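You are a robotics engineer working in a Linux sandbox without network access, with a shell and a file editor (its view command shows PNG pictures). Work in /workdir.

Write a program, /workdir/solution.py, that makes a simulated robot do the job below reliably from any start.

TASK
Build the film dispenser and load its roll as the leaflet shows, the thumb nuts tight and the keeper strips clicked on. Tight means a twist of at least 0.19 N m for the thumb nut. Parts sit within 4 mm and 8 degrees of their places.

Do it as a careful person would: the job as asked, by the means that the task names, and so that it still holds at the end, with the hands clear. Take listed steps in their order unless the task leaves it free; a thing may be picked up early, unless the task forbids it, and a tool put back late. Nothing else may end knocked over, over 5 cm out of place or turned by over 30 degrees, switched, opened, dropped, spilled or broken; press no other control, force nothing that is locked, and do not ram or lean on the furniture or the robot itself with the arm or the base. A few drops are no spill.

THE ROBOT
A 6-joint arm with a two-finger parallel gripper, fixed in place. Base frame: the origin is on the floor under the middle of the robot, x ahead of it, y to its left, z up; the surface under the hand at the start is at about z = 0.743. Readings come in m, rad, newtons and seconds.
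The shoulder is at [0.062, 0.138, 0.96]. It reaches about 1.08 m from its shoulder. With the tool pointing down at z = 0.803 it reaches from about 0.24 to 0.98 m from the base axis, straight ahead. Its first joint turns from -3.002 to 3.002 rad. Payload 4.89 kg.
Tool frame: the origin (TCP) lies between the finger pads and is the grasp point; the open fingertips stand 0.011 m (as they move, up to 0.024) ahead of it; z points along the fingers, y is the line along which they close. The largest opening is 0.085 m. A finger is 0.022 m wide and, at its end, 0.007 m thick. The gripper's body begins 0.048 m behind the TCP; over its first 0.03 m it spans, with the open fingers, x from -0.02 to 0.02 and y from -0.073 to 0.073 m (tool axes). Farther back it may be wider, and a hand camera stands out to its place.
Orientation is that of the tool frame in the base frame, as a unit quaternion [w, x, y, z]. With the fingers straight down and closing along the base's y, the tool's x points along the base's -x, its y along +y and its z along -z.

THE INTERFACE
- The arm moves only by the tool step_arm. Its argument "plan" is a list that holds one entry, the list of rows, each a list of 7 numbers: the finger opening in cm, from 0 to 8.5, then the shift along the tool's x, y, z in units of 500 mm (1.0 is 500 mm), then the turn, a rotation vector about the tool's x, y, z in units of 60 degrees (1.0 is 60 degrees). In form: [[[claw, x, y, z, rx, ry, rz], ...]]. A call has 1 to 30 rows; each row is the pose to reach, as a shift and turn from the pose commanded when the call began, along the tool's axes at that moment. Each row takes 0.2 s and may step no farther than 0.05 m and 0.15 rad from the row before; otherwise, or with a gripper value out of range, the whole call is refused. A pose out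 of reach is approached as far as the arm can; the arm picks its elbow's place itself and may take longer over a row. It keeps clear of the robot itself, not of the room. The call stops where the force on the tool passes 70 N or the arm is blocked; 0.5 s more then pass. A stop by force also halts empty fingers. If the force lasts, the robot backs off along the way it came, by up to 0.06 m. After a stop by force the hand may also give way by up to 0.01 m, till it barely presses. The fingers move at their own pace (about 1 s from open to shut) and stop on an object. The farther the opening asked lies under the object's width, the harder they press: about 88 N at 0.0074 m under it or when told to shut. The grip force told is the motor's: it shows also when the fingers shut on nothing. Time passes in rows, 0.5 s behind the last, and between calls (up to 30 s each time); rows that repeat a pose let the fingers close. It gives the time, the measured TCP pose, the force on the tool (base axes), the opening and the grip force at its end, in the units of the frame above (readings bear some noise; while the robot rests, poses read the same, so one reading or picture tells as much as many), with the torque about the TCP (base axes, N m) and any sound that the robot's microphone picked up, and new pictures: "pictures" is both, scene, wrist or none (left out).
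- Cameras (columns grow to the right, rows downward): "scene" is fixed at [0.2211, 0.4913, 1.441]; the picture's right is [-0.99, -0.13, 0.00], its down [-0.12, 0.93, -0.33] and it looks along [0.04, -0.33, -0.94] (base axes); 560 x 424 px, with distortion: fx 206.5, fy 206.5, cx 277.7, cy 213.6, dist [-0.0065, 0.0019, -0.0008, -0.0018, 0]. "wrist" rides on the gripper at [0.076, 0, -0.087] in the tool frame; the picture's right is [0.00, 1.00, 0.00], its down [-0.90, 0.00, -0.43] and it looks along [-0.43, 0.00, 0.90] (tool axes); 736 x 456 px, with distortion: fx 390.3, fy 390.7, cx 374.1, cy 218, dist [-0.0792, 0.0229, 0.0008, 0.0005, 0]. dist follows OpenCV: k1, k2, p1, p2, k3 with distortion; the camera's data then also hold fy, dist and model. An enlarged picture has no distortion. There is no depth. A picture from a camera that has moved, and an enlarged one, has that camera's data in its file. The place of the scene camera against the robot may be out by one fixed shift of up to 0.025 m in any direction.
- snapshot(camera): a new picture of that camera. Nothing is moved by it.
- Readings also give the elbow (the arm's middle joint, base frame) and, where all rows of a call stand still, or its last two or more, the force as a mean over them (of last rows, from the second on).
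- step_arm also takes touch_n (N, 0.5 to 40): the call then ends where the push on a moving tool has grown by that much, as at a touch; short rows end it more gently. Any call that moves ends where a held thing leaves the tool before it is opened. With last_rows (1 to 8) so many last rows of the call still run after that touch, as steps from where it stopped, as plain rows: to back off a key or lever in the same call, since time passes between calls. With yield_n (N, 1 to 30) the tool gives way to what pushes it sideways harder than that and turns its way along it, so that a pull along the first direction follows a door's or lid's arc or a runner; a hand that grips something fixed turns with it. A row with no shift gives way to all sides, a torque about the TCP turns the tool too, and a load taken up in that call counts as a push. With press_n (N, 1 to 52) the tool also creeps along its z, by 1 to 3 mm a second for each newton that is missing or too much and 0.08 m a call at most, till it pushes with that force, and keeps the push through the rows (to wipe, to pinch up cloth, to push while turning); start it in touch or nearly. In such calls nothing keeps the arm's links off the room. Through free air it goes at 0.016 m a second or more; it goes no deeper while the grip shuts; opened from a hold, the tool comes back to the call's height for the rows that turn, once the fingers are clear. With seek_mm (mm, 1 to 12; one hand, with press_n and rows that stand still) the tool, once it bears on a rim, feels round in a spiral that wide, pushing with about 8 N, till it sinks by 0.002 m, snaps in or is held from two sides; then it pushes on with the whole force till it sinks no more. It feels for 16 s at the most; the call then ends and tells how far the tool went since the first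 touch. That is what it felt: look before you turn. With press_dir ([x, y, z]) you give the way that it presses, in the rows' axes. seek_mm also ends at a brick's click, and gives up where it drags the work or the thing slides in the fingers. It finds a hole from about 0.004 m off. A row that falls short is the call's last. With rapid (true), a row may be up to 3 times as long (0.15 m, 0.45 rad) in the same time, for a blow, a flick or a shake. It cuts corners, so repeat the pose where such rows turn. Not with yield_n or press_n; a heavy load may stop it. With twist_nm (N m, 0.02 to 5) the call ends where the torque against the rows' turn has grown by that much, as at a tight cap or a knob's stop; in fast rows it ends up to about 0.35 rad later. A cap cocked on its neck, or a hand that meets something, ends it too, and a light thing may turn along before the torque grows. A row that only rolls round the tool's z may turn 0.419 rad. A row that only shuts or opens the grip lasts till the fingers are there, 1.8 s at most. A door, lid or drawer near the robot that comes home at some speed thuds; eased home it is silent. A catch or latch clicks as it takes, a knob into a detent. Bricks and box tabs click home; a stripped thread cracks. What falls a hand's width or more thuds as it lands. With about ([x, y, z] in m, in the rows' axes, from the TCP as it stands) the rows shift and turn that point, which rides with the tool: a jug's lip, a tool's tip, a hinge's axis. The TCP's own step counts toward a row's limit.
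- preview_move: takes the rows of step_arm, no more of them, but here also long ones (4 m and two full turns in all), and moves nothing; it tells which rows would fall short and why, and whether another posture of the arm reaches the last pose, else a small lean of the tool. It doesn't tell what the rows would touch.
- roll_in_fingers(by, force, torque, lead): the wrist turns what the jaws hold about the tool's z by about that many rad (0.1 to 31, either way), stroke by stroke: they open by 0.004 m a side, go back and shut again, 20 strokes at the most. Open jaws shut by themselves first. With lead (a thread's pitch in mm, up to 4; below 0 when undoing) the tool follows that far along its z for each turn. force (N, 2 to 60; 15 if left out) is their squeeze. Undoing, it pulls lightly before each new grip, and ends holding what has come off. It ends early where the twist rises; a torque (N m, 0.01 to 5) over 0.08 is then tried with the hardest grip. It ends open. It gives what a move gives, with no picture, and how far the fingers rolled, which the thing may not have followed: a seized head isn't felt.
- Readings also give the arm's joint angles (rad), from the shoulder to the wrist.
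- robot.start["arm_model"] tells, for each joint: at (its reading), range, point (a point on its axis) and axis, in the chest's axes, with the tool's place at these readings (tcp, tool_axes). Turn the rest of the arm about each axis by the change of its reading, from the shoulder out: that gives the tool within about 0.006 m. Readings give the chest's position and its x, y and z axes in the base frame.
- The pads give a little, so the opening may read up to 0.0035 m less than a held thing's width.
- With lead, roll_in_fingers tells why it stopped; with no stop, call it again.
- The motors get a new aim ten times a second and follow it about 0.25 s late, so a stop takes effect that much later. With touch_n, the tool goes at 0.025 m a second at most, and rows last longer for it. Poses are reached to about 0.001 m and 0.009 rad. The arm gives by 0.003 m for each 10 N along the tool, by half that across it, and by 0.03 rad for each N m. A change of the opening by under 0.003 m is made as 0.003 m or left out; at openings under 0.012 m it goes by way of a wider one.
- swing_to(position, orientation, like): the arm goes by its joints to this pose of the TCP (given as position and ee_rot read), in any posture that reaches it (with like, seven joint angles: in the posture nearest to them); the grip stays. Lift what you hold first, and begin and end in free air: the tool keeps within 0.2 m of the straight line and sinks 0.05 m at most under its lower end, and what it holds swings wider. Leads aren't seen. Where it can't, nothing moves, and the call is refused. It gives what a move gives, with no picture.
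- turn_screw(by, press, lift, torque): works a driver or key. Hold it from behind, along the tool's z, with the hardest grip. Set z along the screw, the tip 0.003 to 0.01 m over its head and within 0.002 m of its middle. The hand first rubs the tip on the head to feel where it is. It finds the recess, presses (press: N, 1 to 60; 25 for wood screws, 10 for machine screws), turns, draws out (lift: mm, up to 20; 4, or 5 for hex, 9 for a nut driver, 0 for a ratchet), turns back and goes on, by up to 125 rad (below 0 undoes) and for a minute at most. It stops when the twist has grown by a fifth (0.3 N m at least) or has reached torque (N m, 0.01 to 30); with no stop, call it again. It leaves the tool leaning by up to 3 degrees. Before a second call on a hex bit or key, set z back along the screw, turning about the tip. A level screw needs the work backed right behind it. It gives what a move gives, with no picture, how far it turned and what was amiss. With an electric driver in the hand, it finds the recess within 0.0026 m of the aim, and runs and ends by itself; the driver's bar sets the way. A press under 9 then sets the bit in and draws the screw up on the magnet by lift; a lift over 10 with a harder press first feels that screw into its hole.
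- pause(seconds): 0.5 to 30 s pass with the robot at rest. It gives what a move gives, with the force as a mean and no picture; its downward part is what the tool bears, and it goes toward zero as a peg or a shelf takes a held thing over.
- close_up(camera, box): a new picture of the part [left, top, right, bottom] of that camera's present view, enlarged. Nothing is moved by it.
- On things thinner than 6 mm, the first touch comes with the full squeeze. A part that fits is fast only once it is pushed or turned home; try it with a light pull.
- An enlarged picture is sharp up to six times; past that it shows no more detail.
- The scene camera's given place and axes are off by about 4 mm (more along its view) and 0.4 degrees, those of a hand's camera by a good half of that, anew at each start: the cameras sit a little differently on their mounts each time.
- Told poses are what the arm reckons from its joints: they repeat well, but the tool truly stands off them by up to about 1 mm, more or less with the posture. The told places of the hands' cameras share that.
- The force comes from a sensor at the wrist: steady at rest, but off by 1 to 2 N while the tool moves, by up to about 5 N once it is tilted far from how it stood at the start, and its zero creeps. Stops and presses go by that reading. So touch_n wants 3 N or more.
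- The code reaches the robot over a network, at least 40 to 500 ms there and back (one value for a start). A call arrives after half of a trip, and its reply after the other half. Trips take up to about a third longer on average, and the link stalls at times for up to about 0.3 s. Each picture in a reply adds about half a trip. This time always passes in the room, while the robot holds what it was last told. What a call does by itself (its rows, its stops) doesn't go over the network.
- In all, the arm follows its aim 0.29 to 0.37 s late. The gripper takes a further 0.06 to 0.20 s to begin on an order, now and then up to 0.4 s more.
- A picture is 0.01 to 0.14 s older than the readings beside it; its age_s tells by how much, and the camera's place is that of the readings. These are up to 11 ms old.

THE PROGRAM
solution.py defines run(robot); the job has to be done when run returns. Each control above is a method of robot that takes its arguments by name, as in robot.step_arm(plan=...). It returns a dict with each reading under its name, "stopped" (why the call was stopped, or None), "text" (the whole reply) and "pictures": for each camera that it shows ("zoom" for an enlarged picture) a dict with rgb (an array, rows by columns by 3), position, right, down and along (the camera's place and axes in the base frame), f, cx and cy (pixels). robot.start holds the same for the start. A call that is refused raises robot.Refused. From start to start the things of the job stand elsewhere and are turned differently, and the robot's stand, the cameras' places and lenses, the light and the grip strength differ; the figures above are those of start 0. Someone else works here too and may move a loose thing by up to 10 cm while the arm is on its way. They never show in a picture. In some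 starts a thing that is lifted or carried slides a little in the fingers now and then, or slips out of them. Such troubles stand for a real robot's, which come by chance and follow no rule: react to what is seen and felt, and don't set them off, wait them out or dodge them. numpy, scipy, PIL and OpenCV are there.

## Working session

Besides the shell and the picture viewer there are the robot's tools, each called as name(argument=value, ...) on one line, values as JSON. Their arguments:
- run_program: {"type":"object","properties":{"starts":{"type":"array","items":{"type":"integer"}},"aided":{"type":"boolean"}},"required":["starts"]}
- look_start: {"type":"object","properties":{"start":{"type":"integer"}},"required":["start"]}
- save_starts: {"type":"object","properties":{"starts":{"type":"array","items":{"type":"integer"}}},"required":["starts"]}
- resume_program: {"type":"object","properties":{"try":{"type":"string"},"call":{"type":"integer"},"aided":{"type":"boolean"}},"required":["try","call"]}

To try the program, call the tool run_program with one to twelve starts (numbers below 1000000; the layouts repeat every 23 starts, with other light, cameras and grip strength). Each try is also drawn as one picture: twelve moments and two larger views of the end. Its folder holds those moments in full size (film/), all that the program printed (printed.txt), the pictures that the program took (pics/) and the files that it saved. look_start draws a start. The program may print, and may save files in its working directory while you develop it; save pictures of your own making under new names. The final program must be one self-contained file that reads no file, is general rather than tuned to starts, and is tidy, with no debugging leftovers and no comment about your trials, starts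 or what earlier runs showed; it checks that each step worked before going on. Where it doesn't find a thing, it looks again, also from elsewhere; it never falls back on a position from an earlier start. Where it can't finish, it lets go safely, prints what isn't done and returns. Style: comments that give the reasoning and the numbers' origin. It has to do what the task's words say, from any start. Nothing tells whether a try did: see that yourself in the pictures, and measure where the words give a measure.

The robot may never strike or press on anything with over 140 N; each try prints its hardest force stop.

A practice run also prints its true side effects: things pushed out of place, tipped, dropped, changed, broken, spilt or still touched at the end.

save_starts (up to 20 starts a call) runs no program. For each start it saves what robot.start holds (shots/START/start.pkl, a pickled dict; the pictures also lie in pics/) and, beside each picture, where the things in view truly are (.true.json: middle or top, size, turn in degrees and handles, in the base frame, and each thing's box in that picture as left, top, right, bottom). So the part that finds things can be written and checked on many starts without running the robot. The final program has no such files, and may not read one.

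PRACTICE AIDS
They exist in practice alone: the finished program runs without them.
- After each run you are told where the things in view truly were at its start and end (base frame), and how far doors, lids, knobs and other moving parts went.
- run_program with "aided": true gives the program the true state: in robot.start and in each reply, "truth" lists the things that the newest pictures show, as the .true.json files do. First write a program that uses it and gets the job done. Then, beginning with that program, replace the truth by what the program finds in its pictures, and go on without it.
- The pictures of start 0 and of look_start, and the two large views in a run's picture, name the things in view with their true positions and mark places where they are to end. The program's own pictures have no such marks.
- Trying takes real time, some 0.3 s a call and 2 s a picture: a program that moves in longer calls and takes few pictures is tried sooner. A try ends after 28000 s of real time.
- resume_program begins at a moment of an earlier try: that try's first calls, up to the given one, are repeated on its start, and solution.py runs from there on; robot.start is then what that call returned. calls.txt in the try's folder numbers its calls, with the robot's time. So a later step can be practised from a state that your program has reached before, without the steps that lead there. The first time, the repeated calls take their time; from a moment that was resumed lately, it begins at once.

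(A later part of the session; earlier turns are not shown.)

run_program(starts=[420,421,422,423,424,425,426,427,428,429])

```text
start 420: the program ran to its end; ended at 1510 s after 717 calls; force stops 0; side effects: none; picture: runs/065_start420/film.png
truly, at the start (base frame, m): dispenser base middle [0.585, 0.418, 0.75], turned -45.0 degrees; side cheek middle [0.285, 0.558, 0.757], turned 127.0 degrees; side cheek middle [0.514, 0.757, 0.757], turned -65.0 degrees; cradle roller middle [0.817, 0.169, 0.755], turned -27.0 degrees; guide bar middle [0.764, 0.048, 0.74], turned 158.0 degrees; cradle roller middle [0.843, 0.22, 0.755], turned -27.0 degrees; guide bar middle [0.793, 0.122, 0.749], turned -27.0 degrees; narrow film roll middle [1.009, 0.361, 0.757], turned -8.0 degrees; dish post middle [0.447, 0.58, 0.753], turned -170.0 degrees; cup dish middle [0.292, 0.75, 0.746], turned 74.0 degrees; thumb nut middle [0.574, 0.656, 0.742], turned -105.0 degrees; thumb nut middle [0.236, 0.633, 0.742], turned 176.0 degrees; thumb nut middle [0.621, 0.608, 0.742], turned -171.0 degrees; thumb nut middle [0.136, 0.672, 0.742], turned -152.0 degrees; keeper strip middle [0.358, 0.39, 0.74], turned 53.0 degrees; keeper strip middle [0.486, 0.276, 0.74], turned -117.0 degrees
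truly, at the end (base frame, m): dispenser base middle [0.583, 0.417, 0.75], turned -45.0 degrees; side cheek middle [0.522, 0.536, 0.769], turned 135.0 degrees; side cheek middle [0.704, 0.356, 0.769], turned -45.0 degrees; cradle roller middle [0.629, 0.462, 0.772], turned -45.0 degrees; guide bar middle [0.573, 0.406, 0.778], turned 135.0 degrees; cradle roller middle [0.597, 0.43, 0.772], turned -45.0 degrees; guide bar middle [0.652, 0.487, 0.778], turned -44.0 degrees; narrow film roll middle [0.613, 0.446, 0.8], turned -45.0 degrees; dish post middle [0.529, 0.361, 0.765], turned 176.0 degrees; cup dish middle [0.528, 0.361, 0.791], turned 44.0 degrees; thumb nut middle [0.536, 0.573, 0.759], turned 50.0 degrees; thumb nut middle [0.485, 0.522, 0.759], turned -44.0 degrees; thumb nut middle [0.689, 0.319, 0.759], turned -58.0 degrees; thumb nut middle [0.74, 0.371, 0.759], turned -61.0 degrees; keeper strip middle [0.683, 0.377, 0.795], turned 135.0 degrees; keeper strip middle [0.543, 0.515, 0.795], turned -45.0 degrees
right cheek: the cheek has been moved
rear left nut: tightened to 0.46 N m
front left nut: tightened to 0.44 N m
rear right nut: tightened to 0.42 N m
front right nut: tightened to 0.48 N m
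The dispenser is built and loaded.

start 421: the program ran to its end; ended at 1282 s after 668 calls; force stops 0; side effects: none; picture: runs/065_start421/film.png
truly, at the start (base frame, m): dispenser base middle [0.72, 0.344, 0.758], turned -51.0 degrees; side cheek middle [0.563, 0.563, 0.765], turned -171.0 degrees; side cheek middle [0.461, 0.658, 0.765], turned -63.0 degrees; cradle roller middle [0.938, 0.067, 0.764], turned -34.0 degrees; guide bar middle [0.796, -0.037, 0.749], turned 120.0 degrees; cradle roller middle [0.968, 0.113, 0.764], turned -34.0 degrees; guide bar middle [0.909, 0.024, 0.759], turned -34.0 degrees; narrow film roll middle [1.062, 0.234, 0.767], turned 41.0 degrees; dish post middle [0.631, 0.678, 0.761], turned 146.0 degrees; cup dish middle [0.443, 0.41, 0.755], turned -103.0 degrees; thumb nut middle [0.516, 0.364, 0.752], turned 99.0 degrees; thumb nut middle [0.331, 0.514, 0.752], turned 172.0 degrees; thumb nut middle [0.542, 0.443, 0.752], turned -163.0 degrees; thumb nut middle [0.393, 0.569, 0.752], turned 129.0 degrees; keeper strip middle [0.566, 0.26, 0.749], turned 13.0 degrees; keeper strip middle [0.685, 0.118, 0.749], turned 19.0 degrees
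truly, at the end (base frame, m): dispenser base middle [0.728, 0.339, 0.758], turned -52.0 degrees; side cheek middle [0.687, 0.45, 0.775], turned 129.0 degrees; side cheek middle [0.828, 0.274, 0.775], turned -51.0 degrees; guide bar middle [0.719, 0.331, 0.784], turned 129.0 degrees; cradle roller middle [0.742, 0.348, 0.778], turned -51.0 degrees; guide bar middle [0.796, 0.393, 0.784], turned -51.0 degrees; narrow film roll middle [0.758, 0.361, 0.803], turned -51.0 degrees; dish post middle [0.674, 0.296, 0.772], turned 110.0 degrees; cup dish middle [0.674, 0.296, 0.795], turned -124.0 degrees; thumb nut middle [0.861, 0.282, 0.767], turned -178.0 degrees; thumb nut middle [0.811, 0.243, 0.767], turned -126.0 degrees; thumb nut middle [0.703, 0.482, 0.767], turned -40.0 degrees; thumb nut middle [0.653, 0.442, 0.767], turned -119.0 degrees; keeper strip middle [0.812, 0.295, 0.798], turned -51.0 degrees; keeper strip middle [0.703, 0.429, 0.798], turned 128.0 degrees; leaflet middle [0.942, 0.54, 0.879], turned -54.0 degrees
rear left nut: tightened to 0.47 N m
front left nut: tightened to 0.44 N m
rear right nut: the nut has been moved
rear right nut: tightened to 0.44 N m
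front right nut: tightened to 0.44 N m
The dispenser is built and loaded.

start 422: the program ran to its end; ended at 1367 s after 680 calls; force stops 0; side effects: none; picture: runs/065_start422/film.png
truly, at the start (base frame, m): dispenser base middle [0.634, 0.362, 0.759], turned -47.0 degrees; side cheek middle [0.414, 0.622, 0.766], turned 40.0 degrees; side cheek middle [0.424, 0.751, 0.766], turned 41.0 degrees; cradle roller middle [0.86, 0.129, 0.764], turned -41.0 degrees; guide bar middle [0.802, -0.005, 0.749], turned -17.0 degrees; cradle roller middle [0.896, 0.171, 0.764], turned -41.0 degrees; guide bar middle [0.827, 0.09, 0.759], turned -41.0 degrees; narrow film roll middle [1.016, 0.316, 0.765], turned 116.0 degrees; dish post middle [0.317, 0.573, 0.762], turned 93.0 degrees; cup dish middle [0.314, 0.416, 0.755], turned 161.0 degrees; thumb nut middle [0.543, 0.693, 0.752], turned 32.0 degrees; thumb nut middle [0.209, 0.601, 0.752], turned 54.0 degrees; thumb nut middle [0.232, 0.642, 0.752], turned -37.0 degrees; thumb nut middle [0.483, 0.526, 0.752], turned -139.0 degrees; keeper strip middle [0.436, 0.32, 0.749], turned 32.0 degrees; keeper strip middle [0.562, 0.2, 0.749], turned 30.0 degrees
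truly, at the end (base frame, m): dispenser base middle [0.638, 0.363, 0.759], turned -47.0 degrees; side cheek middle [0.585, 0.479, 0.777], turned 133.0 degrees; side cheek middle [0.75, 0.3, 0.777], turned -47.0 degrees; guide bar middle [0.706, 0.426, 0.786], turned -47.0 degrees; cradle roller middle [0.652, 0.374, 0.78], turned -47.0 degrees; guide bar middle [0.629, 0.353, 0.786], turned -47.0 degrees; narrow film roll middle [0.667, 0.39, 0.807], turned -47.0 degrees; dish post middle [0.584, 0.312, 0.773], turned 45.0 degrees; cup dish middle [0.584, 0.312, 0.798], turned 129.0 degrees; thumb nut middle [0.599, 0.513, 0.768], turned -40.0 degrees; thumb nut middle [0.784, 0.313, 0.768], turned -35.0 degrees; thumb nut middle [0.549, 0.466, 0.768], turned -113.0 degrees; thumb nut middle [0.734, 0.266, 0.768], turned 146.0 degrees; keeper strip middle [0.73, 0.321, 0.802], turned 133.0 degrees; keeper strip middle [0.604, 0.458, 0.802], turned 133.0 degrees; leaflet middle [0.807, 0.535, 0.868], turned -44.0 degrees
rear left nut: tightened to 0.43 N m
front left nut: tightened to 0.45 N m
rear right nut: tightened to 0.44 N m
front right nut: tightened to 0.47 N m
The dispenser is built and loaded.

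start 423: the program ran to its end; ended at 1666 s after 793 calls; force stops 0; side effects: none; picture: runs/065_start423/film.png
truly, at the start (base frame, m): dispenser base middle [0.666, 0.344, 0.753], turned 123.0 degrees; side cheek middle [0.552, 0.547, 0.76], turned 141.0 degrees; side cheek middle [0.396, 0.687, 0.76], turned -47.0 degrees; cradle roller middle [0.807, 0.105, 0.759], turned -50.0 degrees; guide bar middle [0.612, 0.125, 0.744], turned -54.0 degrees; cradle roller middle [0.852, 0.143, 0.759], turned -50.0 degrees; guide bar middle [0.798, -0.067, 0.744], turned -155.0 degrees; narrow film roll middle [1.006, 0.307, 0.759], turned -174.0 degrees; dish post middle [0.302, 0.509, 0.756], turned 38.0 degrees; cup dish middle [0.345, 0.444, 0.749], turned 162.0 degrees; thumb nut middle [0.264, 0.677, 0.747], turned -25.0 degrees; thumb nut middle [0.432, 0.807, 0.747], turned -67.0 degrees; thumb nut middle [0.436, 0.484, 0.747], turned -89.0 degrees; thumb nut middle [0.296, 0.572, 0.747], turned -66.0 degrees; keeper strip middle [0.483, 0.313, 0.744], turned 38.0 degrees; keeper strip middle [0.615, 0.152, 0.744], turned 35.0 degrees
truly, at the end (base frame, m): dispenser base middle [0.664, 0.344, 0.753], turned 123.0 degrees; side cheek middle [0.571, 0.42, 0.77], turned 123.0 degrees; side cheek middle [0.694, 0.227, 0.77], turned -57.0 degrees; cradle roller middle [0.616, 0.312, 0.773], turned -57.0 degrees; guide bar middle [0.676, 0.35, 0.779], turned -57.0 degrees; cradle roller middle [0.65, 0.335, 0.773], turned -57.0 degrees; guide bar middle [0.591, 0.296, 0.779], turned 123.0 degrees; narrow film roll middle [0.633, 0.323, 0.799], turned 123.0 degrees; dish post middle [0.723, 0.382, 0.767], turned 11.0 degrees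; cup dish middle [0.723, 0.382, 0.791], turned 135.0 degrees; thumb nut middle [0.675, 0.198, 0.762], turned 114.0 degrees; thumb nut middle [0.73, 0.233, 0.762], turned 74.0 degrees; thumb nut middle [0.59, 0.45, 0.762], turned 115.0 degrees; thumb nut middle [0.535, 0.415, 0.762], turned 109.0 degrees; keeper strip middle [0.585, 0.398, 0.794], turned 123.0 degrees; keeper strip middle [0.68, 0.25, 0.794], turned 123.0 degrees
rear left nut: tightened to 0.46 N m
front left nut: tightened to 0.43 N m
rear right nut: the nut slipped out of the fingers
rear right nut: tightened to 0.43 N m
front right nut: tightened to 0.42 N m
front bar: the bar slipped out of the fingers
front bar: the arm was stopped: stopped in row 1: the held thing left the tool; the commanded pose is now the measured one
The dispenser is built and loaded.

start 424: the program ran to its end; ended at 1359 s after 709 calls; force stops 0; side effects: none; picture: runs/065_start424/film.png
truly, at the start (base frame, m): dispenser base middle [0.731, 0.51, 0.761], turned 134.0 degrees; side cheek middle [0.579, 0.736, 0.769], turned 138.0 degrees; side cheek middle [0.515, 0.89, 0.769], turned -48.0 degrees; cradle roller middle [0.897, 0.246, 0.766], turned -44.0 degrees; guide bar middle [0.826, 0.173, 0.76], turned -44.0 degrees; cradle roller middle [0.938, 0.288, 0.766], turned -44.0 degrees; guide bar middle [0.8, 0.117, 0.751], turned 138.0 degrees; narrow film roll middle [1.05, 0.28, 0.776], turned 144.0 degrees; dish post middle [0.579, 0.638, 0.764], turned -70.0 degrees; cup dish middle [0.408, 0.573, 0.757], turned 164.0 degrees; thumb nut middle [0.352, 0.761, 0.753], turned 148.0 degrees; thumb nut middle [0.364, 0.684, 0.753], turned 29.0 degrees; thumb nut middle [0.276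, 0.667, 0.753], turned -27.0 degrees; thumb nut middle [0.457, 0.436, 0.753], turned 1.0 degrees; keeper strip middle [0.518, 0.457, 0.751], turned 43.0 degrees; keeper strip middle [0.595, 0.332, 0.751], turned 164.0 degrees
truly, at the end (base frame, m): dispenser base middle [0.731, 0.51, 0.761], turned 132.0 degrees; side cheek middle [0.788, 0.386, 0.78], turned -47.0 degrees; side cheek middle [0.613, 0.577, 0.78], turned 132.0 degrees; cradle roller middle [0.684, 0.466, 0.783], turned -47.0 degrees; guide bar middle [0.743, 0.519, 0.79], turned -47.0 degrees; cradle roller middle [0.718, 0.497, 0.783], turned -47.0 degrees; guide bar middle [0.659, 0.442, 0.79], turned 133.0 degrees; narrow film roll middle [0.7, 0.482, 0.812], turned -47.0 degrees; dish post middle [0.79, 0.563, 0.776], turned -178.0 degrees; cup dish middle [0.79, 0.563, 0.803], turned -169.0 degrees; thumb nut middle [0.772, 0.349, 0.771], turned -16.0 degrees; thumb nut middle [0.575, 0.564, 0.771], turned -109.0 degrees; thumb nut middle [0.826, 0.398, 0.771], turned 167.0 degrees; thumb nut middle [0.629, 0.613, 0.771], turned -106.0 degrees; keeper strip middle [0.634, 0.555, 0.807], turned 133.0 degrees; keeper strip middle [0.768, 0.408, 0.807], turned 132.0 degrees
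rear left nut: tightened to 0.46 N m
front left nut: tightened to 0.45 N m
rear right nut: tightened to 0.53 N m
front right nut: tightened to 0.45 N m
The dispenser is built and loaded.

start 425: the program ran to its end; ended at 1420 s after 729 calls; force stops 0; side effects: none; picture: runs/065_start425/film.png
truly, at the start (base frame, m): dispenser base middle [0.698, 0.249, 0.752], turned -39.0 degrees; side cheek middle [0.636, 0.495, 0.759], turned -49.0 degrees; side cheek middle [0.399, 0.666, 0.759], turned 110.0 degrees; cradle roller middle [0.855, -0.001, 0.758], turned -56.0 degrees; guide bar middle [0.775, -0.056, 0.753], turned -56.0 degrees; cradle roller middle [0.901, 0.03, 0.758], turned -56.0 degrees; guide bar middle [0.813, -0.03, 0.753], turned -56.0 degrees; narrow film roll middle [1.023, 0.117, 0.761], turned -113.0 degrees; dish post middle [0.533, 0.59, 0.755], turned -91.0 degrees; cup dish middle [0.34, 0.362, 0.748], turned -7.0 degrees; thumb nut middle [0.499, 0.43, 0.746], turned -103.0 degrees; thumb nut middle [0.455, 0.403, 0.746], turned 129.0 degrees; thumb nut middle [0.544, 0.382, 0.746], turned -143.0 degrees; thumb nut middle [0.312, 0.526, 0.746], turned 110.0 degrees; keeper strip middle [0.454, 0.245, 0.743], turned 41.0 degrees; keeper strip middle [0.552, 0.12, 0.743], turned -121.0 degrees
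truly, at the end (base frame, m): dispenser base middle [0.7, 0.252, 0.752], turned -41.0 degrees; side cheek middle [0.64, 0.355, 0.769], turned 139.0 degrees; side cheek middle [0.809, 0.205, 0.769], turned -41.0 degrees; cradle roller middle [0.738, 0.295, 0.772], turned -41.0 degrees; guide bar middle [0.691, 0.244, 0.778], turned -41.0 degrees; cradle roller middle [0.711, 0.265, 0.772], turned -41.0 degrees; guide bar middle [0.758, 0.317, 0.778], turned -41.0 degrees; narrow film roll middle [0.724, 0.28, 0.797], turned 139.0 degrees; dish post middle [0.655, 0.201, 0.765], turned -132.0 degrees; cup dish middle [0.654, 0.2, 0.789], turned -34.0 degrees; thumb nut middle [0.65, 0.387, 0.761], turned -133.0 degrees; thumb nut middle [0.608, 0.339, 0.761], turned 98.0 degrees; thumb nut middle [0.84, 0.22, 0.761], turned 167.0 degrees; thumb nut middle [0.798, 0.172, 0.761], turned 45.0 degrees; keeper strip middle [0.79, 0.223, 0.792], turned 138.0 degrees; keeper strip middle [0.659, 0.337, 0.792], turned -41.0 degrees
rear left nut: tightened to 0.48 N m
front left nut: tightened to 0.46 N m
rear right nut: the nut has been moved
rear right nut: tightened to 0.48 N m
front right nut: tightened to 0.42 N m
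The dispenser is built and loaded.

start 426: the program ran to its end; ended at 1726 s after 947 calls; force stops 0; side effects: none; picture: runs/065_start426/film.png
truly, at the start (base frame, m): dispenser base middle [0.683, 0.222, 0.756], turned -49.0 degrees; side cheek middle [0.556, 0.462, 0.762], turned -56.0 degrees; side cheek middle [0.462, 0.56, 0.762], turned -66.0 degrees; cradle roller middle [0.888, 0.029, 0.761], turned -50.0 degrees; guide bar middle [0.715, -0.011, 0.747], turned 136.0 degrees; cradle roller middle [0.932, 0.066, 0.761], turned -50.0 degrees; guide bar middle [0.848, -0.005, 0.756], turned -50.0 degrees; narrow film roll middle [0.972, 0.224, 0.762], turned 28.0 degrees; dish post middle [0.398, 0.676, 0.759], turned 137.0 degrees; cup dish middle [0.257, 0.513, 0.752], turned 113.0 degrees; thumb nut middle [0.354, 0.313, 0.749], turned -160.0 degrees; thumb nut middle [0.425, 0.439, 0.749], turned 156.0 degrees; thumb nut middle [0.468, 0.321, 0.749], turned -49.0 degrees; thumb nut middle [0.313, 0.343, 0.749], turned 20.0 degrees; keeper strip middle [0.472, 0.21, 0.747], turned -129.0 degrees; keeper strip middle [0.626, 0.039, 0.747], turned 14.0 degrees
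truly, at the end (base frame, m): dispenser base middle [0.682, 0.222, 0.756], turned -49.0 degrees; side cheek middle [0.637, 0.33, 0.772], turned 131.0 degrees; side cheek middle [0.784, 0.161, 0.772], turned -49.0 degrees; cradle roller middle [0.726, 0.258, 0.775], turned -49.0 degrees; guide bar middle [0.674, 0.213, 0.781], turned 131.0 degrees; cradle roller middle [0.695, 0.232, 0.775], turned -49.0 degrees; guide bar middle [0.748, 0.277, 0.781], turned -49.0 degrees; narrow film roll middle [0.711, 0.245, 0.8], turned -49.0 degrees; dish post middle [0.631, 0.177, 0.769], turned 88.0 degrees; cup dish middle [0.631, 0.177, 0.792], turned 66.0 degrees; thumb nut middle [0.651, 0.361, 0.764], turned -27.0 degrees; thumb nut middle [0.768, 0.13, 0.764], turned -103.0 degrees; thumb nut middle [0.816, 0.171, 0.764], turned 61.0 degrees; thumb nut middle [0.603, 0.32, 0.764], turned 136.0 degrees; keeper strip middle [0.654, 0.311, 0.795], turned -49.0 degrees; keeper strip middle [0.767, 0.181, 0.795], turned 131.0 degrees
rear left nut: tightened to 0.32 N m
front left nut: tightened to 0.32 N m
rear right nut: the nut slipped out of the fingers
rear right nut: tightened to 0.35 N m
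front right nut: tightened to 0.32 N m
dish: the dish slipped out of the fingers
The dispenser is built and loaded.

start 427: the program ran to its end; ended at 1664 s after 1057 calls; force stops 0; side effects: none; picture: runs/065_start427/film.png
truly, at the start (base frame, m): dispenser base middle [0.61, -0.298, 0.761], turned -128.0 degrees; side cheek middle [0.786, -0.145, 0.768], turned -129.0 degrees; side cheek middle [0.96, -0.101, 0.768], turned 156.0 degrees; cradle roller middle [0.543, -0.74, 0.762], turned 129.0 degrees; guide bar middle [0.384, -0.501, 0.763], turned -139.0 degrees; cradle roller middle [0.282, -0.41, 0.757], turned -120.0 degrees; guide bar middle [0.416, -0.538, 0.763], turned -139.0 degrees; narrow film roll middle [0.657, -0.492, 0.767], turned -123.0 degrees; dish post middle [0.89, 0.021, 0.764], turned 67.0 degrees; cup dish middle [0.7, -0.035, 0.757], turned 5.0 degrees; thumb nut middle [0.765, 0.058, 0.755], turned 52.0 degrees; thumb nut middle [0.961, 0.047, 0.755], turned -33.0 degrees; thumb nut middle [0.885, -0.035, 0.755], turned -89.0 degrees; thumb nut middle [0.832, 0.08, 0.755], turned -173.0 degrees; keeper strip middle [0.566, -0.096, 0.752], turned -43.0 degrees; keeper strip middle [0.456, -0.248, 0.752], turned -39.0 degrees
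truly, at the end (base frame, m): dispenser base middle [0.61, -0.298, 0.761], turned -128.0 degrees; side cheek middle [0.708, -0.233, 0.778], turned 52.0 degrees; side cheek middle [0.815, -0.146, 0.768], turned 60.0 degrees; cradle roller middle [0.543, -0.74, 0.762], turned 129.0 degrees; guide bar middle [0.384, -0.501, 0.763], turned -139.0 degrees; cradle roller middle [0.282, -0.41, 0.757], turned -120.0 degrees; guide bar middle [0.416, -0.538, 0.763], turned -139.0 degrees; narrow film roll middle [0.657, -0.492, 0.767], turned -123.0 degrees; dish post middle [0.89, 0.021, 0.764], turned 67.0 degrees; cup dish middle [0.7, -0.035, 0.757], turned 5.0 degrees; thumb nut middle [0.765, 0.058, 0.755], turned 52.0 degrees; thumb nut middle [0.961, 0.047, 0.755], turned -33.0 degrees; thumb nut middle [0.885, -0.035, 0.755], turned -89.0 degrees; thumb nut middle [0.832, 0.08, 0.755], turned -173.0 degrees; keeper strip middle [0.566, -0.096, 0.752], turned -43.0 degrees; keeper strip middle [0.456, -0.248, 0.752], turned -39.0 degrees
right cheek: the cheek has been moved
right cheek: no grip was found to fit it in
right cheek: no grip was found to fit it in
right cheek: no grip was found to fit it in
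right cheek: no grip was found to fit it in
right cheek: no grip was found to fit it in
right cheek: no grip was found to fit it in
right cheek: no grip was found to fit it in
right cheek: no grip was found to fit it in
right cheek: no grip was found to fit it in
right cheek: giving up
Not done: right cheek, rear left nut, front left nut, rear right nut, front right nut, rear roller, front roller, rear bar, front bar, left keeper, right keeper, film roll, post, dish

start 428: the program ran to its end; ended at 1418 s after 671 calls; force stops 0; side effects: none; picture: runs/065_start428/film.png
truly, at the start (base frame, m): dispenser base middle [0.668, 0.339, 0.747], turned -40.0 degrees; side cheek middle [0.504, 0.474, 0.754], turned 142.0 degrees; side cheek middle [0.428, 0.718, 0.754], turned 20.0 degrees; cradle roller middle [0.981, 0.041, 0.751], turned 130.0 degrees; guide bar middle [0.786, 0.178, 0.738], turned 44.0 degrees; cradle roller middle [0.967, 0.162, 0.754], turned -36.0 degrees; guide bar middle [0.815, 0.008, 0.738], turned 156.0 degrees; narrow film roll middle [1.072, 0.273, 0.757], turned -152.0 degrees; dish post middle [0.303, 0.461, 0.75], turned 115.0 degrees; cup dish middle [0.396, 0.386, 0.743], turned -138.0 degrees; thumb nut middle [0.567, 0.563, 0.74], turned -88.0 degrees; thumb nut middle [0.367, 0.598, 0.74], turned 116.0 degrees; thumb nut middle [0.436, 0.568, 0.74], turned 14.0 degrees; thumb nut middle [0.313, 0.525, 0.74], turned 102.0 degrees; keeper strip middle [0.505, 0.25, 0.738], turned 44.0 degrees; keeper strip middle [0.639, 0.134, 0.738], turned 52.0 degrees
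truly, at the end (base frame, m): dispenser base middle [0.668, 0.339, 0.747], turned -40.0 degrees; side cheek middle [0.602, 0.447, 0.765], turned 139.0 degrees; side cheek middle [0.785, 0.29, 0.765], turned -40.0 degrees; cradle roller middle [0.679, 0.352, 0.768], turned 139.0 degrees; guide bar middle [0.66, 0.328, 0.774], turned 140.0 degrees; guide bar middle [0.729, 0.409, 0.774], turned 140.0 degrees; narrow film roll middle [0.692, 0.37, 0.795], turned 139.0 degrees; dish post middle [0.621, 0.283, 0.761], turned 87.0 degrees; cup dish middle [0.621, 0.282, 0.786], turned -148.0 degrees; thumb nut middle [0.774, 0.255, 0.756], turned -165.0 degrees; thumb nut middle [0.818, 0.307, 0.756], turned 52.0 degrees; thumb nut middle [0.612, 0.483, 0.756], turned -38.0 degrees; thumb nut middle [0.568, 0.431, 0.756], turned 78.0 degrees; keeper strip middle [0.764, 0.309, 0.79], turned 140.0 degrees; keeper strip middle [0.623, 0.428, 0.79], turned 139.0 degrees; leaflet middle [0.821, 0.627, 0.866], turned -36.0 degrees
rear left nut: tightened to 0.43 N m
front left nut: tightened to 0.46 N m
rear right nut: tightened to 0.42 N m
front right nut: the nut has been moved
front right nut: tightened to 0.45 N m
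The dispenser is built and loaded.

start 429: the program ran to its end; ended at 1411 s after 706 calls; force stops 0; side effects: none; picture: runs/065_start429/film.png
truly, at the start (base frame, m): dispenser base middle [0.574, 0.412, 0.755], turned -44.0 degrees; side cheek middle [0.453, 0.63, 0.762], turned 126.0 degrees; side cheek middle [0.331, 0.759, 0.762], turned 167.0 degrees; cradle roller middle [0.793, 0.218, 0.762], turned -47.0 degrees; guide bar middle [0.636, 0.157, 0.746], turned -41.0 degrees; cradle roller middle [0.834, 0.257, 0.762], turned -47.0 degrees; guide bar middle [0.765, 0.131, 0.756], turned 121.0 degrees; narrow film roll middle [1.004, 0.267, 0.762], turned 100.0 degrees; dish post middle [0.234, 0.549, 0.758], turned 2.0 degrees; cup dish middle [0.231, 0.651, 0.751], turned -54.0 degrees; thumb nut middle [0.643, 0.566, 0.748], turned 10.0 degrees; thumb nut middle [0.325, 0.566, 0.748], turned -50.0 degrees; thumb nut middle [0.435, 0.728, 0.748], turned 67.0 degrees; thumb nut middle [0.275, 0.464, 0.748], turned -3.0 degrees; keeper strip middle [0.455, 0.297, 0.746], turned -107.0 degrees; keeper strip middle [0.597, 0.142, 0.746], turned 44.0 degrees
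truly, at the end (base frame, m): dispenser base middle [0.574, 0.412, 0.755], turned -44.0 degrees; side cheek middle [0.515, 0.523, 0.773], turned 136.0 degrees; side cheek middle [0.688, 0.356, 0.773], turned -44.0 degrees; guide bar middle [0.565, 0.401, 0.782], turned 136.0 degrees; cradle roller middle [0.587, 0.424, 0.776], turned -44.0 degrees; guide bar middle [0.638, 0.478, 0.782], turned 136.0 degrees; narrow film roll middle [0.601, 0.44, 0.803], turned 136.0 degrees; dish post middle [0.523, 0.359, 0.769], turned -27.0 degrees; cup dish middle [0.523, 0.359, 0.794], turned -83.0 degrees; thumb nut middle [0.527, 0.558, 0.764], turned 99.0 degrees; thumb nut middle [0.674, 0.322, 0.764], turned -31.0 degrees; thumb nut middle [0.722, 0.371, 0.764], turned 84.0 degrees; thumb nut middle [0.479, 0.509, 0.764], turned 64.0 degrees; keeper strip middle [0.535, 0.504, 0.798], turned -44.0 degrees; keeper strip middle [0.667, 0.376, 0.798], turned 136.0 degrees; leaflet middle [0.725, 0.721, 0.878], turned -41.0 degrees
rear left nut: tightened to 0.52 N m
front left nut: tightened to 0.47 N m
rear right nut: tightened to 0.43 N m
front right nut: tightened to 0.43 N m
right keeper: the keeper has been moved
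The dispenser is built and loaded.
```

View /workdir/runs/065_start427/film.png

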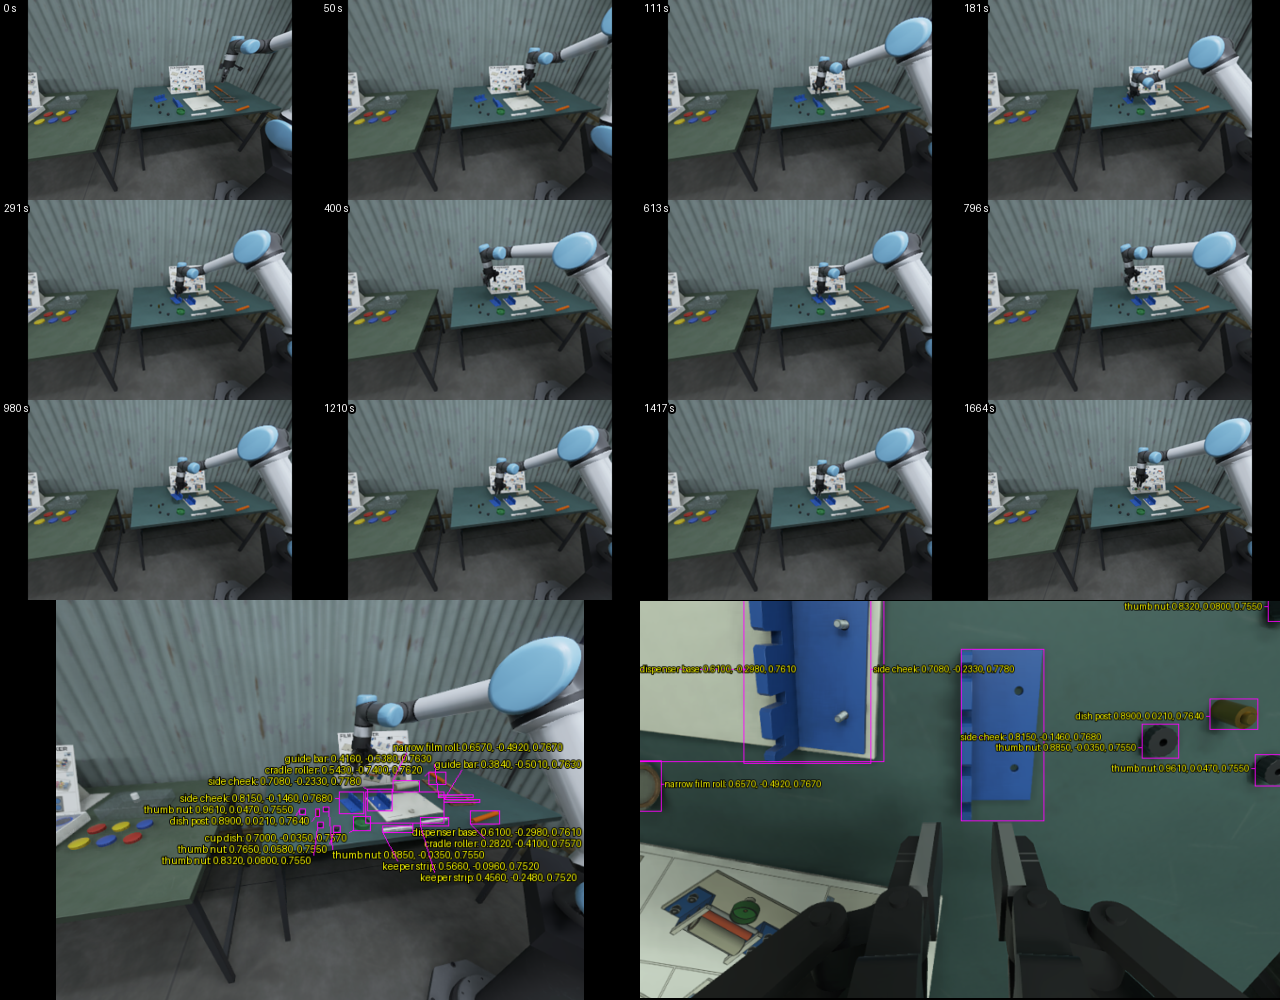

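```bash
cd /workdir && cat src/70_grips.py
```

```text
# --------------------------------------------------------------------------
# Choosing grips.
# --------------------------------------------------------------------------

# squeeze: how far under the part's width the fingers are sent (mm; 3 give about 25 N, 7 about 65 N).
# rim, rest: how far above its seat the part stops if it misses its place, and if it finds it
# but is not yet pressed or screwed home (the kit's mm). lean: the most that the tool may lean
# against the part while fitting it (degrees).
Handling = collections.namedtuple("Handling", "squeeze rim rest lean")
HANDLING = {
    "cheek": Handling(7, BASE.stud_top - BASE.top, 0, 12),
    "nut": Handling(6, BASE.stud_top - BASE.top - CHEEK.foot, 7, 25),
    "roller": Handling(7, CHEEK.top - CHEEK.roller_floor + ROLLER.radius - ROLLER.pin_radius, 0, 12),
    "bar": Handling(8, CHEEK.top - CHEEK.bar_floor + BAR.radius - BAR.pin_radius, 0, 12),
    "keeper": Handling(9, KEEPER.pocket, 1.4, 0),
    "roll": Handling(3.5, 22, 0, 25),
    "post": Handling(8, BASE.socket_top - BASE.top, 2, 25),
    "dish": Handling(5, POST.top - POST.shoulder, 0, 25),
}

# cost ranks the grips; fits tells whether the part can be fitted in this grip or has to be set
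# down and taken anew.
Grip = collections.namedtuple("Grip", "cost part pose width opening fits")
HOPELESS = 30  # the cost of a grip that overlaps other things by 25 mm


def pinches(part):
    """Where to pinch a part: (cost, place of the fingertips, closing direction, width, good for fitting)."""
    x, y, z = part.pose[:3, :3].T
    kind, scale = part.kind, part.scale
    if kind in RODS:
        rod, across = RODS[kind], unit(np.cross(UP, x))
        # The camera can measure a held rod only if one end is right under it, 72 mm from the TCP.
        best, past_axis = rod.half_length * scale - 72 * MM, 2.5 * MM + 0.12 * rod.radius * scale
        for way, off, tilt in itertools.product((1, -1), np.arange(-6, 5) * 12 * MM, (0, 14, -14, 28, -28)):
            if abs(best + off) < rod.half_body * scale - 12 * MM:
                closing = turn(*x * tilt * DEG)[:3, :3] @ across
                tip = part.place - way * (best + off) * x - past_axis * np.cross(x, closing)
                yield abs(off) / 0.04 + abs(tilt) / 20, tip, way * closing, 2 * rod.radius * scale, -MM < off < 0.03
    elif kind == "cheek" and upright(part):
        tab = (CHEEK.roller_slot + CHEEK.bar_slot) / 2
        for way, along in itertools.product((1, -1), (0, tab, -tab)):
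            tip = part.to_world((along, CHEEK.wall / 2 - CHEEK.half_width, CHEEK.top - 18))
            yield abs(along) / tab, tip, way * y, CHEEK.wall * scale, along == 0
    elif kind == "cheek":
        for way in (1, -1):
            yield 0, part.to_world((0, CHEEK.half_width - 18, CHEEK.foot / 2)), way * z, CHEEK.foot * scale, False
    elif kind == "keeper":
        wide, tall = 2 * KEEPER.half_width * scale, KEEPER.top * scale
        closing, wide, tall = (y, wide, tall) if abs(y[2]) < 0.7 else (z, tall, wide)
        for way, along in itertools.product((1, -1), (0, 20, -20, 45, -45, 58, -58)):
            # One that has to be turned over is taken by its upper edge, which leaves the hand room to lean.
            tip = part.to_world((along, 0, KEEPER.top / 2)) + (3 * MM - tall / 2 if upright(part) else 1.5 * MM) * UP
            yield abs(along) / 40, tip, way * closing, wide, upright(part) and along == 0
    else:
        radius, height = {"nut": (NUT.radius, 4.5), "post": (POST.radius, 16), "dish": (DISH.radius, 6)}[kind]
        tip = part.to_world((0, 0, height)) if upright(part) else part.middle - 5 * MM * UP
        if abs(z[2]) > 0.7:
            closings = [unit(np.cross(z, level(angle))) for angle in np.arange(24) * 15 * DEG]
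        else:
            closings = [way * unit(np.cross(z, UP)) for way in (1, -1)]
        for closing in closings:
            if 2 * radius * scale < WIDE_OPEN - 4 * MM:
                yield 0, tip, closing, 2 * radius * scale, upright(part)
            if kind == "dish" and upright(part):
                # The flat finger bridges the wall's hollow side, which makes the wall 2 mm thicker.
                wall = (DISH.radius - DISH.inner) * scale + 2 * MM
                yield 1, tip + 3 * MM * z + (radius * scale - wall / 2) * closing, closing, wall, True


def drawn_back(pose, by):
    """The tool's pose moved up between its finger pads' planes."""
    closing = pose[:3, 1]
    return shift(*by * unit(UP - closing[2] * closing)) @ pose


def in_hand(part, tool):
    """The part in the tool's frame. A round one is spun about its axis to stand square to the fingers."""
    pose = inverse(tool) @ part.pose
    if part.kind in RODS:
        pose = pose @ turn(x=np.arctan2(pose[2, 1], -pose[2, 2]))
    elif part.kind in ROUND:
        pose = pose @ turn(z=np.arctan2(-pose[1, 0], pose[1, 1]))
    return part.at(pose)


class Planner:
    def __init__(self, pilot):
        self.pilot, self.arm, self.world = pilot, pilot.arm, pilot.world

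    def room(self, pose, width, opening, but=None):
        """The hand's least gap to other things (6 mm at most) as it comes to this pose and shuts to width."""
        arm = self.arm
        hands = [arm.hand(drawn_back(pose, 15 * MM), opening), arm.hand(pose, opening), arm.hand(pose, width)]
        return clearance([*hands, arm.wrist(pose)], self.world.obstacles(but), 6 * MM)

    def workable(self, pose, width):
        """Whether the arm reaches the pose and the approach to it, and stays off the table."""
        arm = self.arm
        return arm.reaches(pose) and arm.reaches(drawn_back(pose, 45 * MM)) and all(
            body.bounds[0][2] > self.world.table + 1.2 * MM for body in (arm.hand(pose, width), arm.wrist(pose)))

    def placing(self, step, held, width, roll=0.0):
        """(tool's pose in the seat's frame, opening to let go) for the best way to fit a held part, or None.

        Ways that have the last joint near this roll are preferred."""
        arm, seat = self.arm, step.seat(self.world.base).pose
        turns = {"cheek": 1, **dict.fromkeys(ROUND, 24)}.get(step.kind, 2)
        ways = [(abs(tilt) / 10, turn(z=2 * np.pi * k / turns) @ turn(x=tilt * DEG) @ inverse(held.pose))
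                for k in range(turns) for tilt in ((0, 12, -12, 24, -24) if step.kind in RODS else (0,))]
        for _, way in sorted(ways, key=lambda entry: entry[0] + 0.2 * abs(arm.roll_of(seat @ entry[1]) - roll)):
            if self.workable(seat @ way, width):
                for gap, least in ((12 * MM, 3 * MM), (5 * MM, 0)):
                    if self.room(seat @ way, width, min(width + gap, WIDE_OPEN)) > least:
                        return way, min(width + gap, WIDE_OPEN)
        return None

    def grips(self, part, failed):
        """The grips on a part that the arm reaches. Those near the failed poses cost more."""
        leans = (0, 12, -12, 25, -25, 36, -36, 44, -44)
        for (cost, tip, closing, width, fits), lean in itertools.product(pinches(part), leans):
            pointing = unit(closing[2] * closing - UP)
            # A leaning finger is raised so that its lower corner, 11 mm off its middle, goes no deeper.
            pose = (tool_pose(tip, closing, pointing) @ shift(z=-11 * MM * abs(np.sin(lean * DEG)))
                    @ turn(y=lean * DEG) @ shift(z=-fingertip(width)))
            if not self.arm.reaches(pose):
                continue
            if part.kind in ROUND and not upright(part):
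                # The nearer to its top side it is taken, the farther the hand can turn it up.
                cost += 10 * (1 + pose[:3, 2] @ part.pose[:3, 2])
            else:
                cost += (lean / 20) ** 2 + abs(lean) / 20
            cost += 0.15 * abs(self.arm.roll_of(pose))
            for other in failed:
                cost += 1.5 * np.exp(-length(pose[:3, 3] - other[:3, 3]) / 0.02 - length(pose[:3, 1] - other[:3, 1]))
            yield Grip(cost, part, pose, width, None, fits and abs(lean) <= HANDLING[part.kind].lean)

    def approach(self, grip):
        """(cost, opening) of the best way into a grip. Wide fingers forgive errors, but they need room."""
        ways = []
        for cost, gap in ((1, 6 * MM), (0.3, 11 * MM), (0, 18 * MM)):
            opening = min(grip.width + gap, WIDE_OPEN)
            if not ways or self.workable(grip.pose, opening):
                ways.append((cost + max(0.0, 4 - self.room(grip.pose, grip.width, opening, grip.part) / MM), opening))
        return min(ways)

    def grip(self, part, step, failed=(), most=HOPELESS):
        """The best grip on a part for this step, or None if none costs less than most."""
        best, regripping = Grip(most, *[None] * 5), 4
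        for grip in sorted(self.grips(part, failed), key=lambda grip: grip.cost):
            if grip.cost + regripping * (not grip.fits) >= best.cost or not self.workable(grip.pose, grip.width):
                continue
            cost, opening = self.approach(grip)
            if grip.cost + cost < best.cost:
                fits = grip.fits and self.placing(step, in_hand(part, grip.pose), grip.width) is not None
                grip = grip._replace(cost=grip.cost + cost + regripping * (not fits), opening=opening, fits=fits)
                best = min(best, grip, key=lambda grip: grip.cost)
        return best if best.part else None

    def touches(self, part, heading):
        """The tool's poses that rest the shut fingertips on a part's middle, or near its end in that heading."""
        ahead = max(0.0, ((part.skin - part.middle) @ level(heading)).max() - 12 * MM)
        for lean, share, aside, quarters in itertools.product((0, 0.3, 0.6), (0, 1), (0, 7 * MM, -7 * MM), range(4)):
            spot = part.middle + share * ahead * level(heading)
            tops = part.skin[length((part.skin - spot)[:, :2]) < 6 * MM, 2]
            pointing = unit(lean * self.arm.outward(spot) - UP)
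            closing = unit(np.cross(level(heading + quarters * np.pi / 2), pointing))
            if len(tops):
                pose = tool_pose(spot, closing, pointing) @ shift(aside, 0, -fingertip(0))
                yield raised(pose, tops.max() - self.arm.hand(pose, 0).bounds[0][2])

    def dragging(self, part, step, cost):
        """The tool's first pose and its motion in the stroke that drags a part to where it is best gripped.

        Both are None if no grip there would be clearly cheaper than this cost."""
        world, best = self.world, (None, None)

        def gap(move):
            return clearance([part.moved(raised(move, 3 * MM))], world.obstacles(), MM)

        headings = [bearing(world.base.pose[:3, 0]) + eighths * np.pi / 4 for eighths in range(8)]
        for distance, heading in itertools.product((25 * MM, 50 * MM), headings):
            moves = [shift(*share * distance * level(heading)) for share in np.linspace(0, 1, 6)]
            moved = part.moved(moves[-1])
            if world.inside_edge(moved.middle) < 0.05 or min(map(gap, moves)) < gap(moves[0]) - 2 * MM:
                continue
            for pose in self.touches(part, heading):
                if (self.workable(pose, 0) and self.workable(moves[-1] @ pose, 0)
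                        and all(self.room(move @ pose, 0, 0) > MM for move in moves)):
                    if grip := self.grip(moved, step, most=cost - 3):
                        cost, best = grip.cost, (pose, moves[-1])
                    break
        return best

    def best_lie(self, width):
        """The held part on the plane z = 0, as near upright as the hand can bring it without touching that plane.

        Let go there, it falls onto the nearest face, so a part that was upside down takes two goes.
        One that has slid up between the pads is let go a few millimetres over the plane."""
        held = self.world.held
        axis = np.eye(3)[1 if held.kind in ROUND else 0]
        for drop, tilt, way in itertools.product((MM, 15 * MM), np.arange(0, 181, 3) * DEG, (1, -1)):
            part = lying(held.kind, turn(*way * tilt * axis), held.scale)
            pose = part.pose @ inverse(held.pose)
            hand = self.arm.hand(pose, width)
            lift = max(0.0, MM - hand.bounds[0][2], 4 * MM - hand.skin[hand.to_own(hand.skin)[:, 2] < -20, 2].min())
            if pose[2, 2] < -0.5 and lift < drop:
                return part.at(raised(part.pose, lift))
        raise Setback("the part can't be set down")

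    def setting_down(self, width):
        """The tool's pose that puts the held part on a free and handy spot of the table."""
        arm, world, held = self.arm, self.world, self.world.held
        resting = self.best_lie(width)
        hub, ahead = np.array([*arm.shoulder[:2], world.table]), bearing(arm.outward(arm.place))
        spots = [spot for radius in np.arange(0.45, 0.87, 0.04) for swing in range(-90, 91, 3)
                 if world.inside_edge(spot := hub + radius * level(ahead + swing * DEG)) > 0.07]
        spots.sort(key=lambda spot: length(spot - arm.place))
        for gap, spot in itertools.product((35 * MM, 22 * MM, 10 * MM), spots):
            if min(body.distance(spot[None])[0] for body in world.obstacles()) < gap:
                continue
            parts = [resting.moved(shift(*spot) @ turn(z=angle)) for angle in np.arange(12) * 30 * DEG]
            for part in sorted(parts, key=lambda part: abs(arm.roll_of(part.pose @ inverse(held.pose)))):
                pose = part.pose @ inverse(held.pose)
                if (arm.reaches(drawn_back(pose, 0.06), 0.02) and arm.wrist(pose).bounds[0][2] > world.table + 0.01
                        and clearance([part], world.obstacles(), gap) >= gap
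                        and min(map(world.inside_edge, part.skin[::20])) > gap
                        and self.room(pose, width, width + 12 * MM) > 5 * MM):
                    return pose
        raise Setback("there is no room to set the part down")
```

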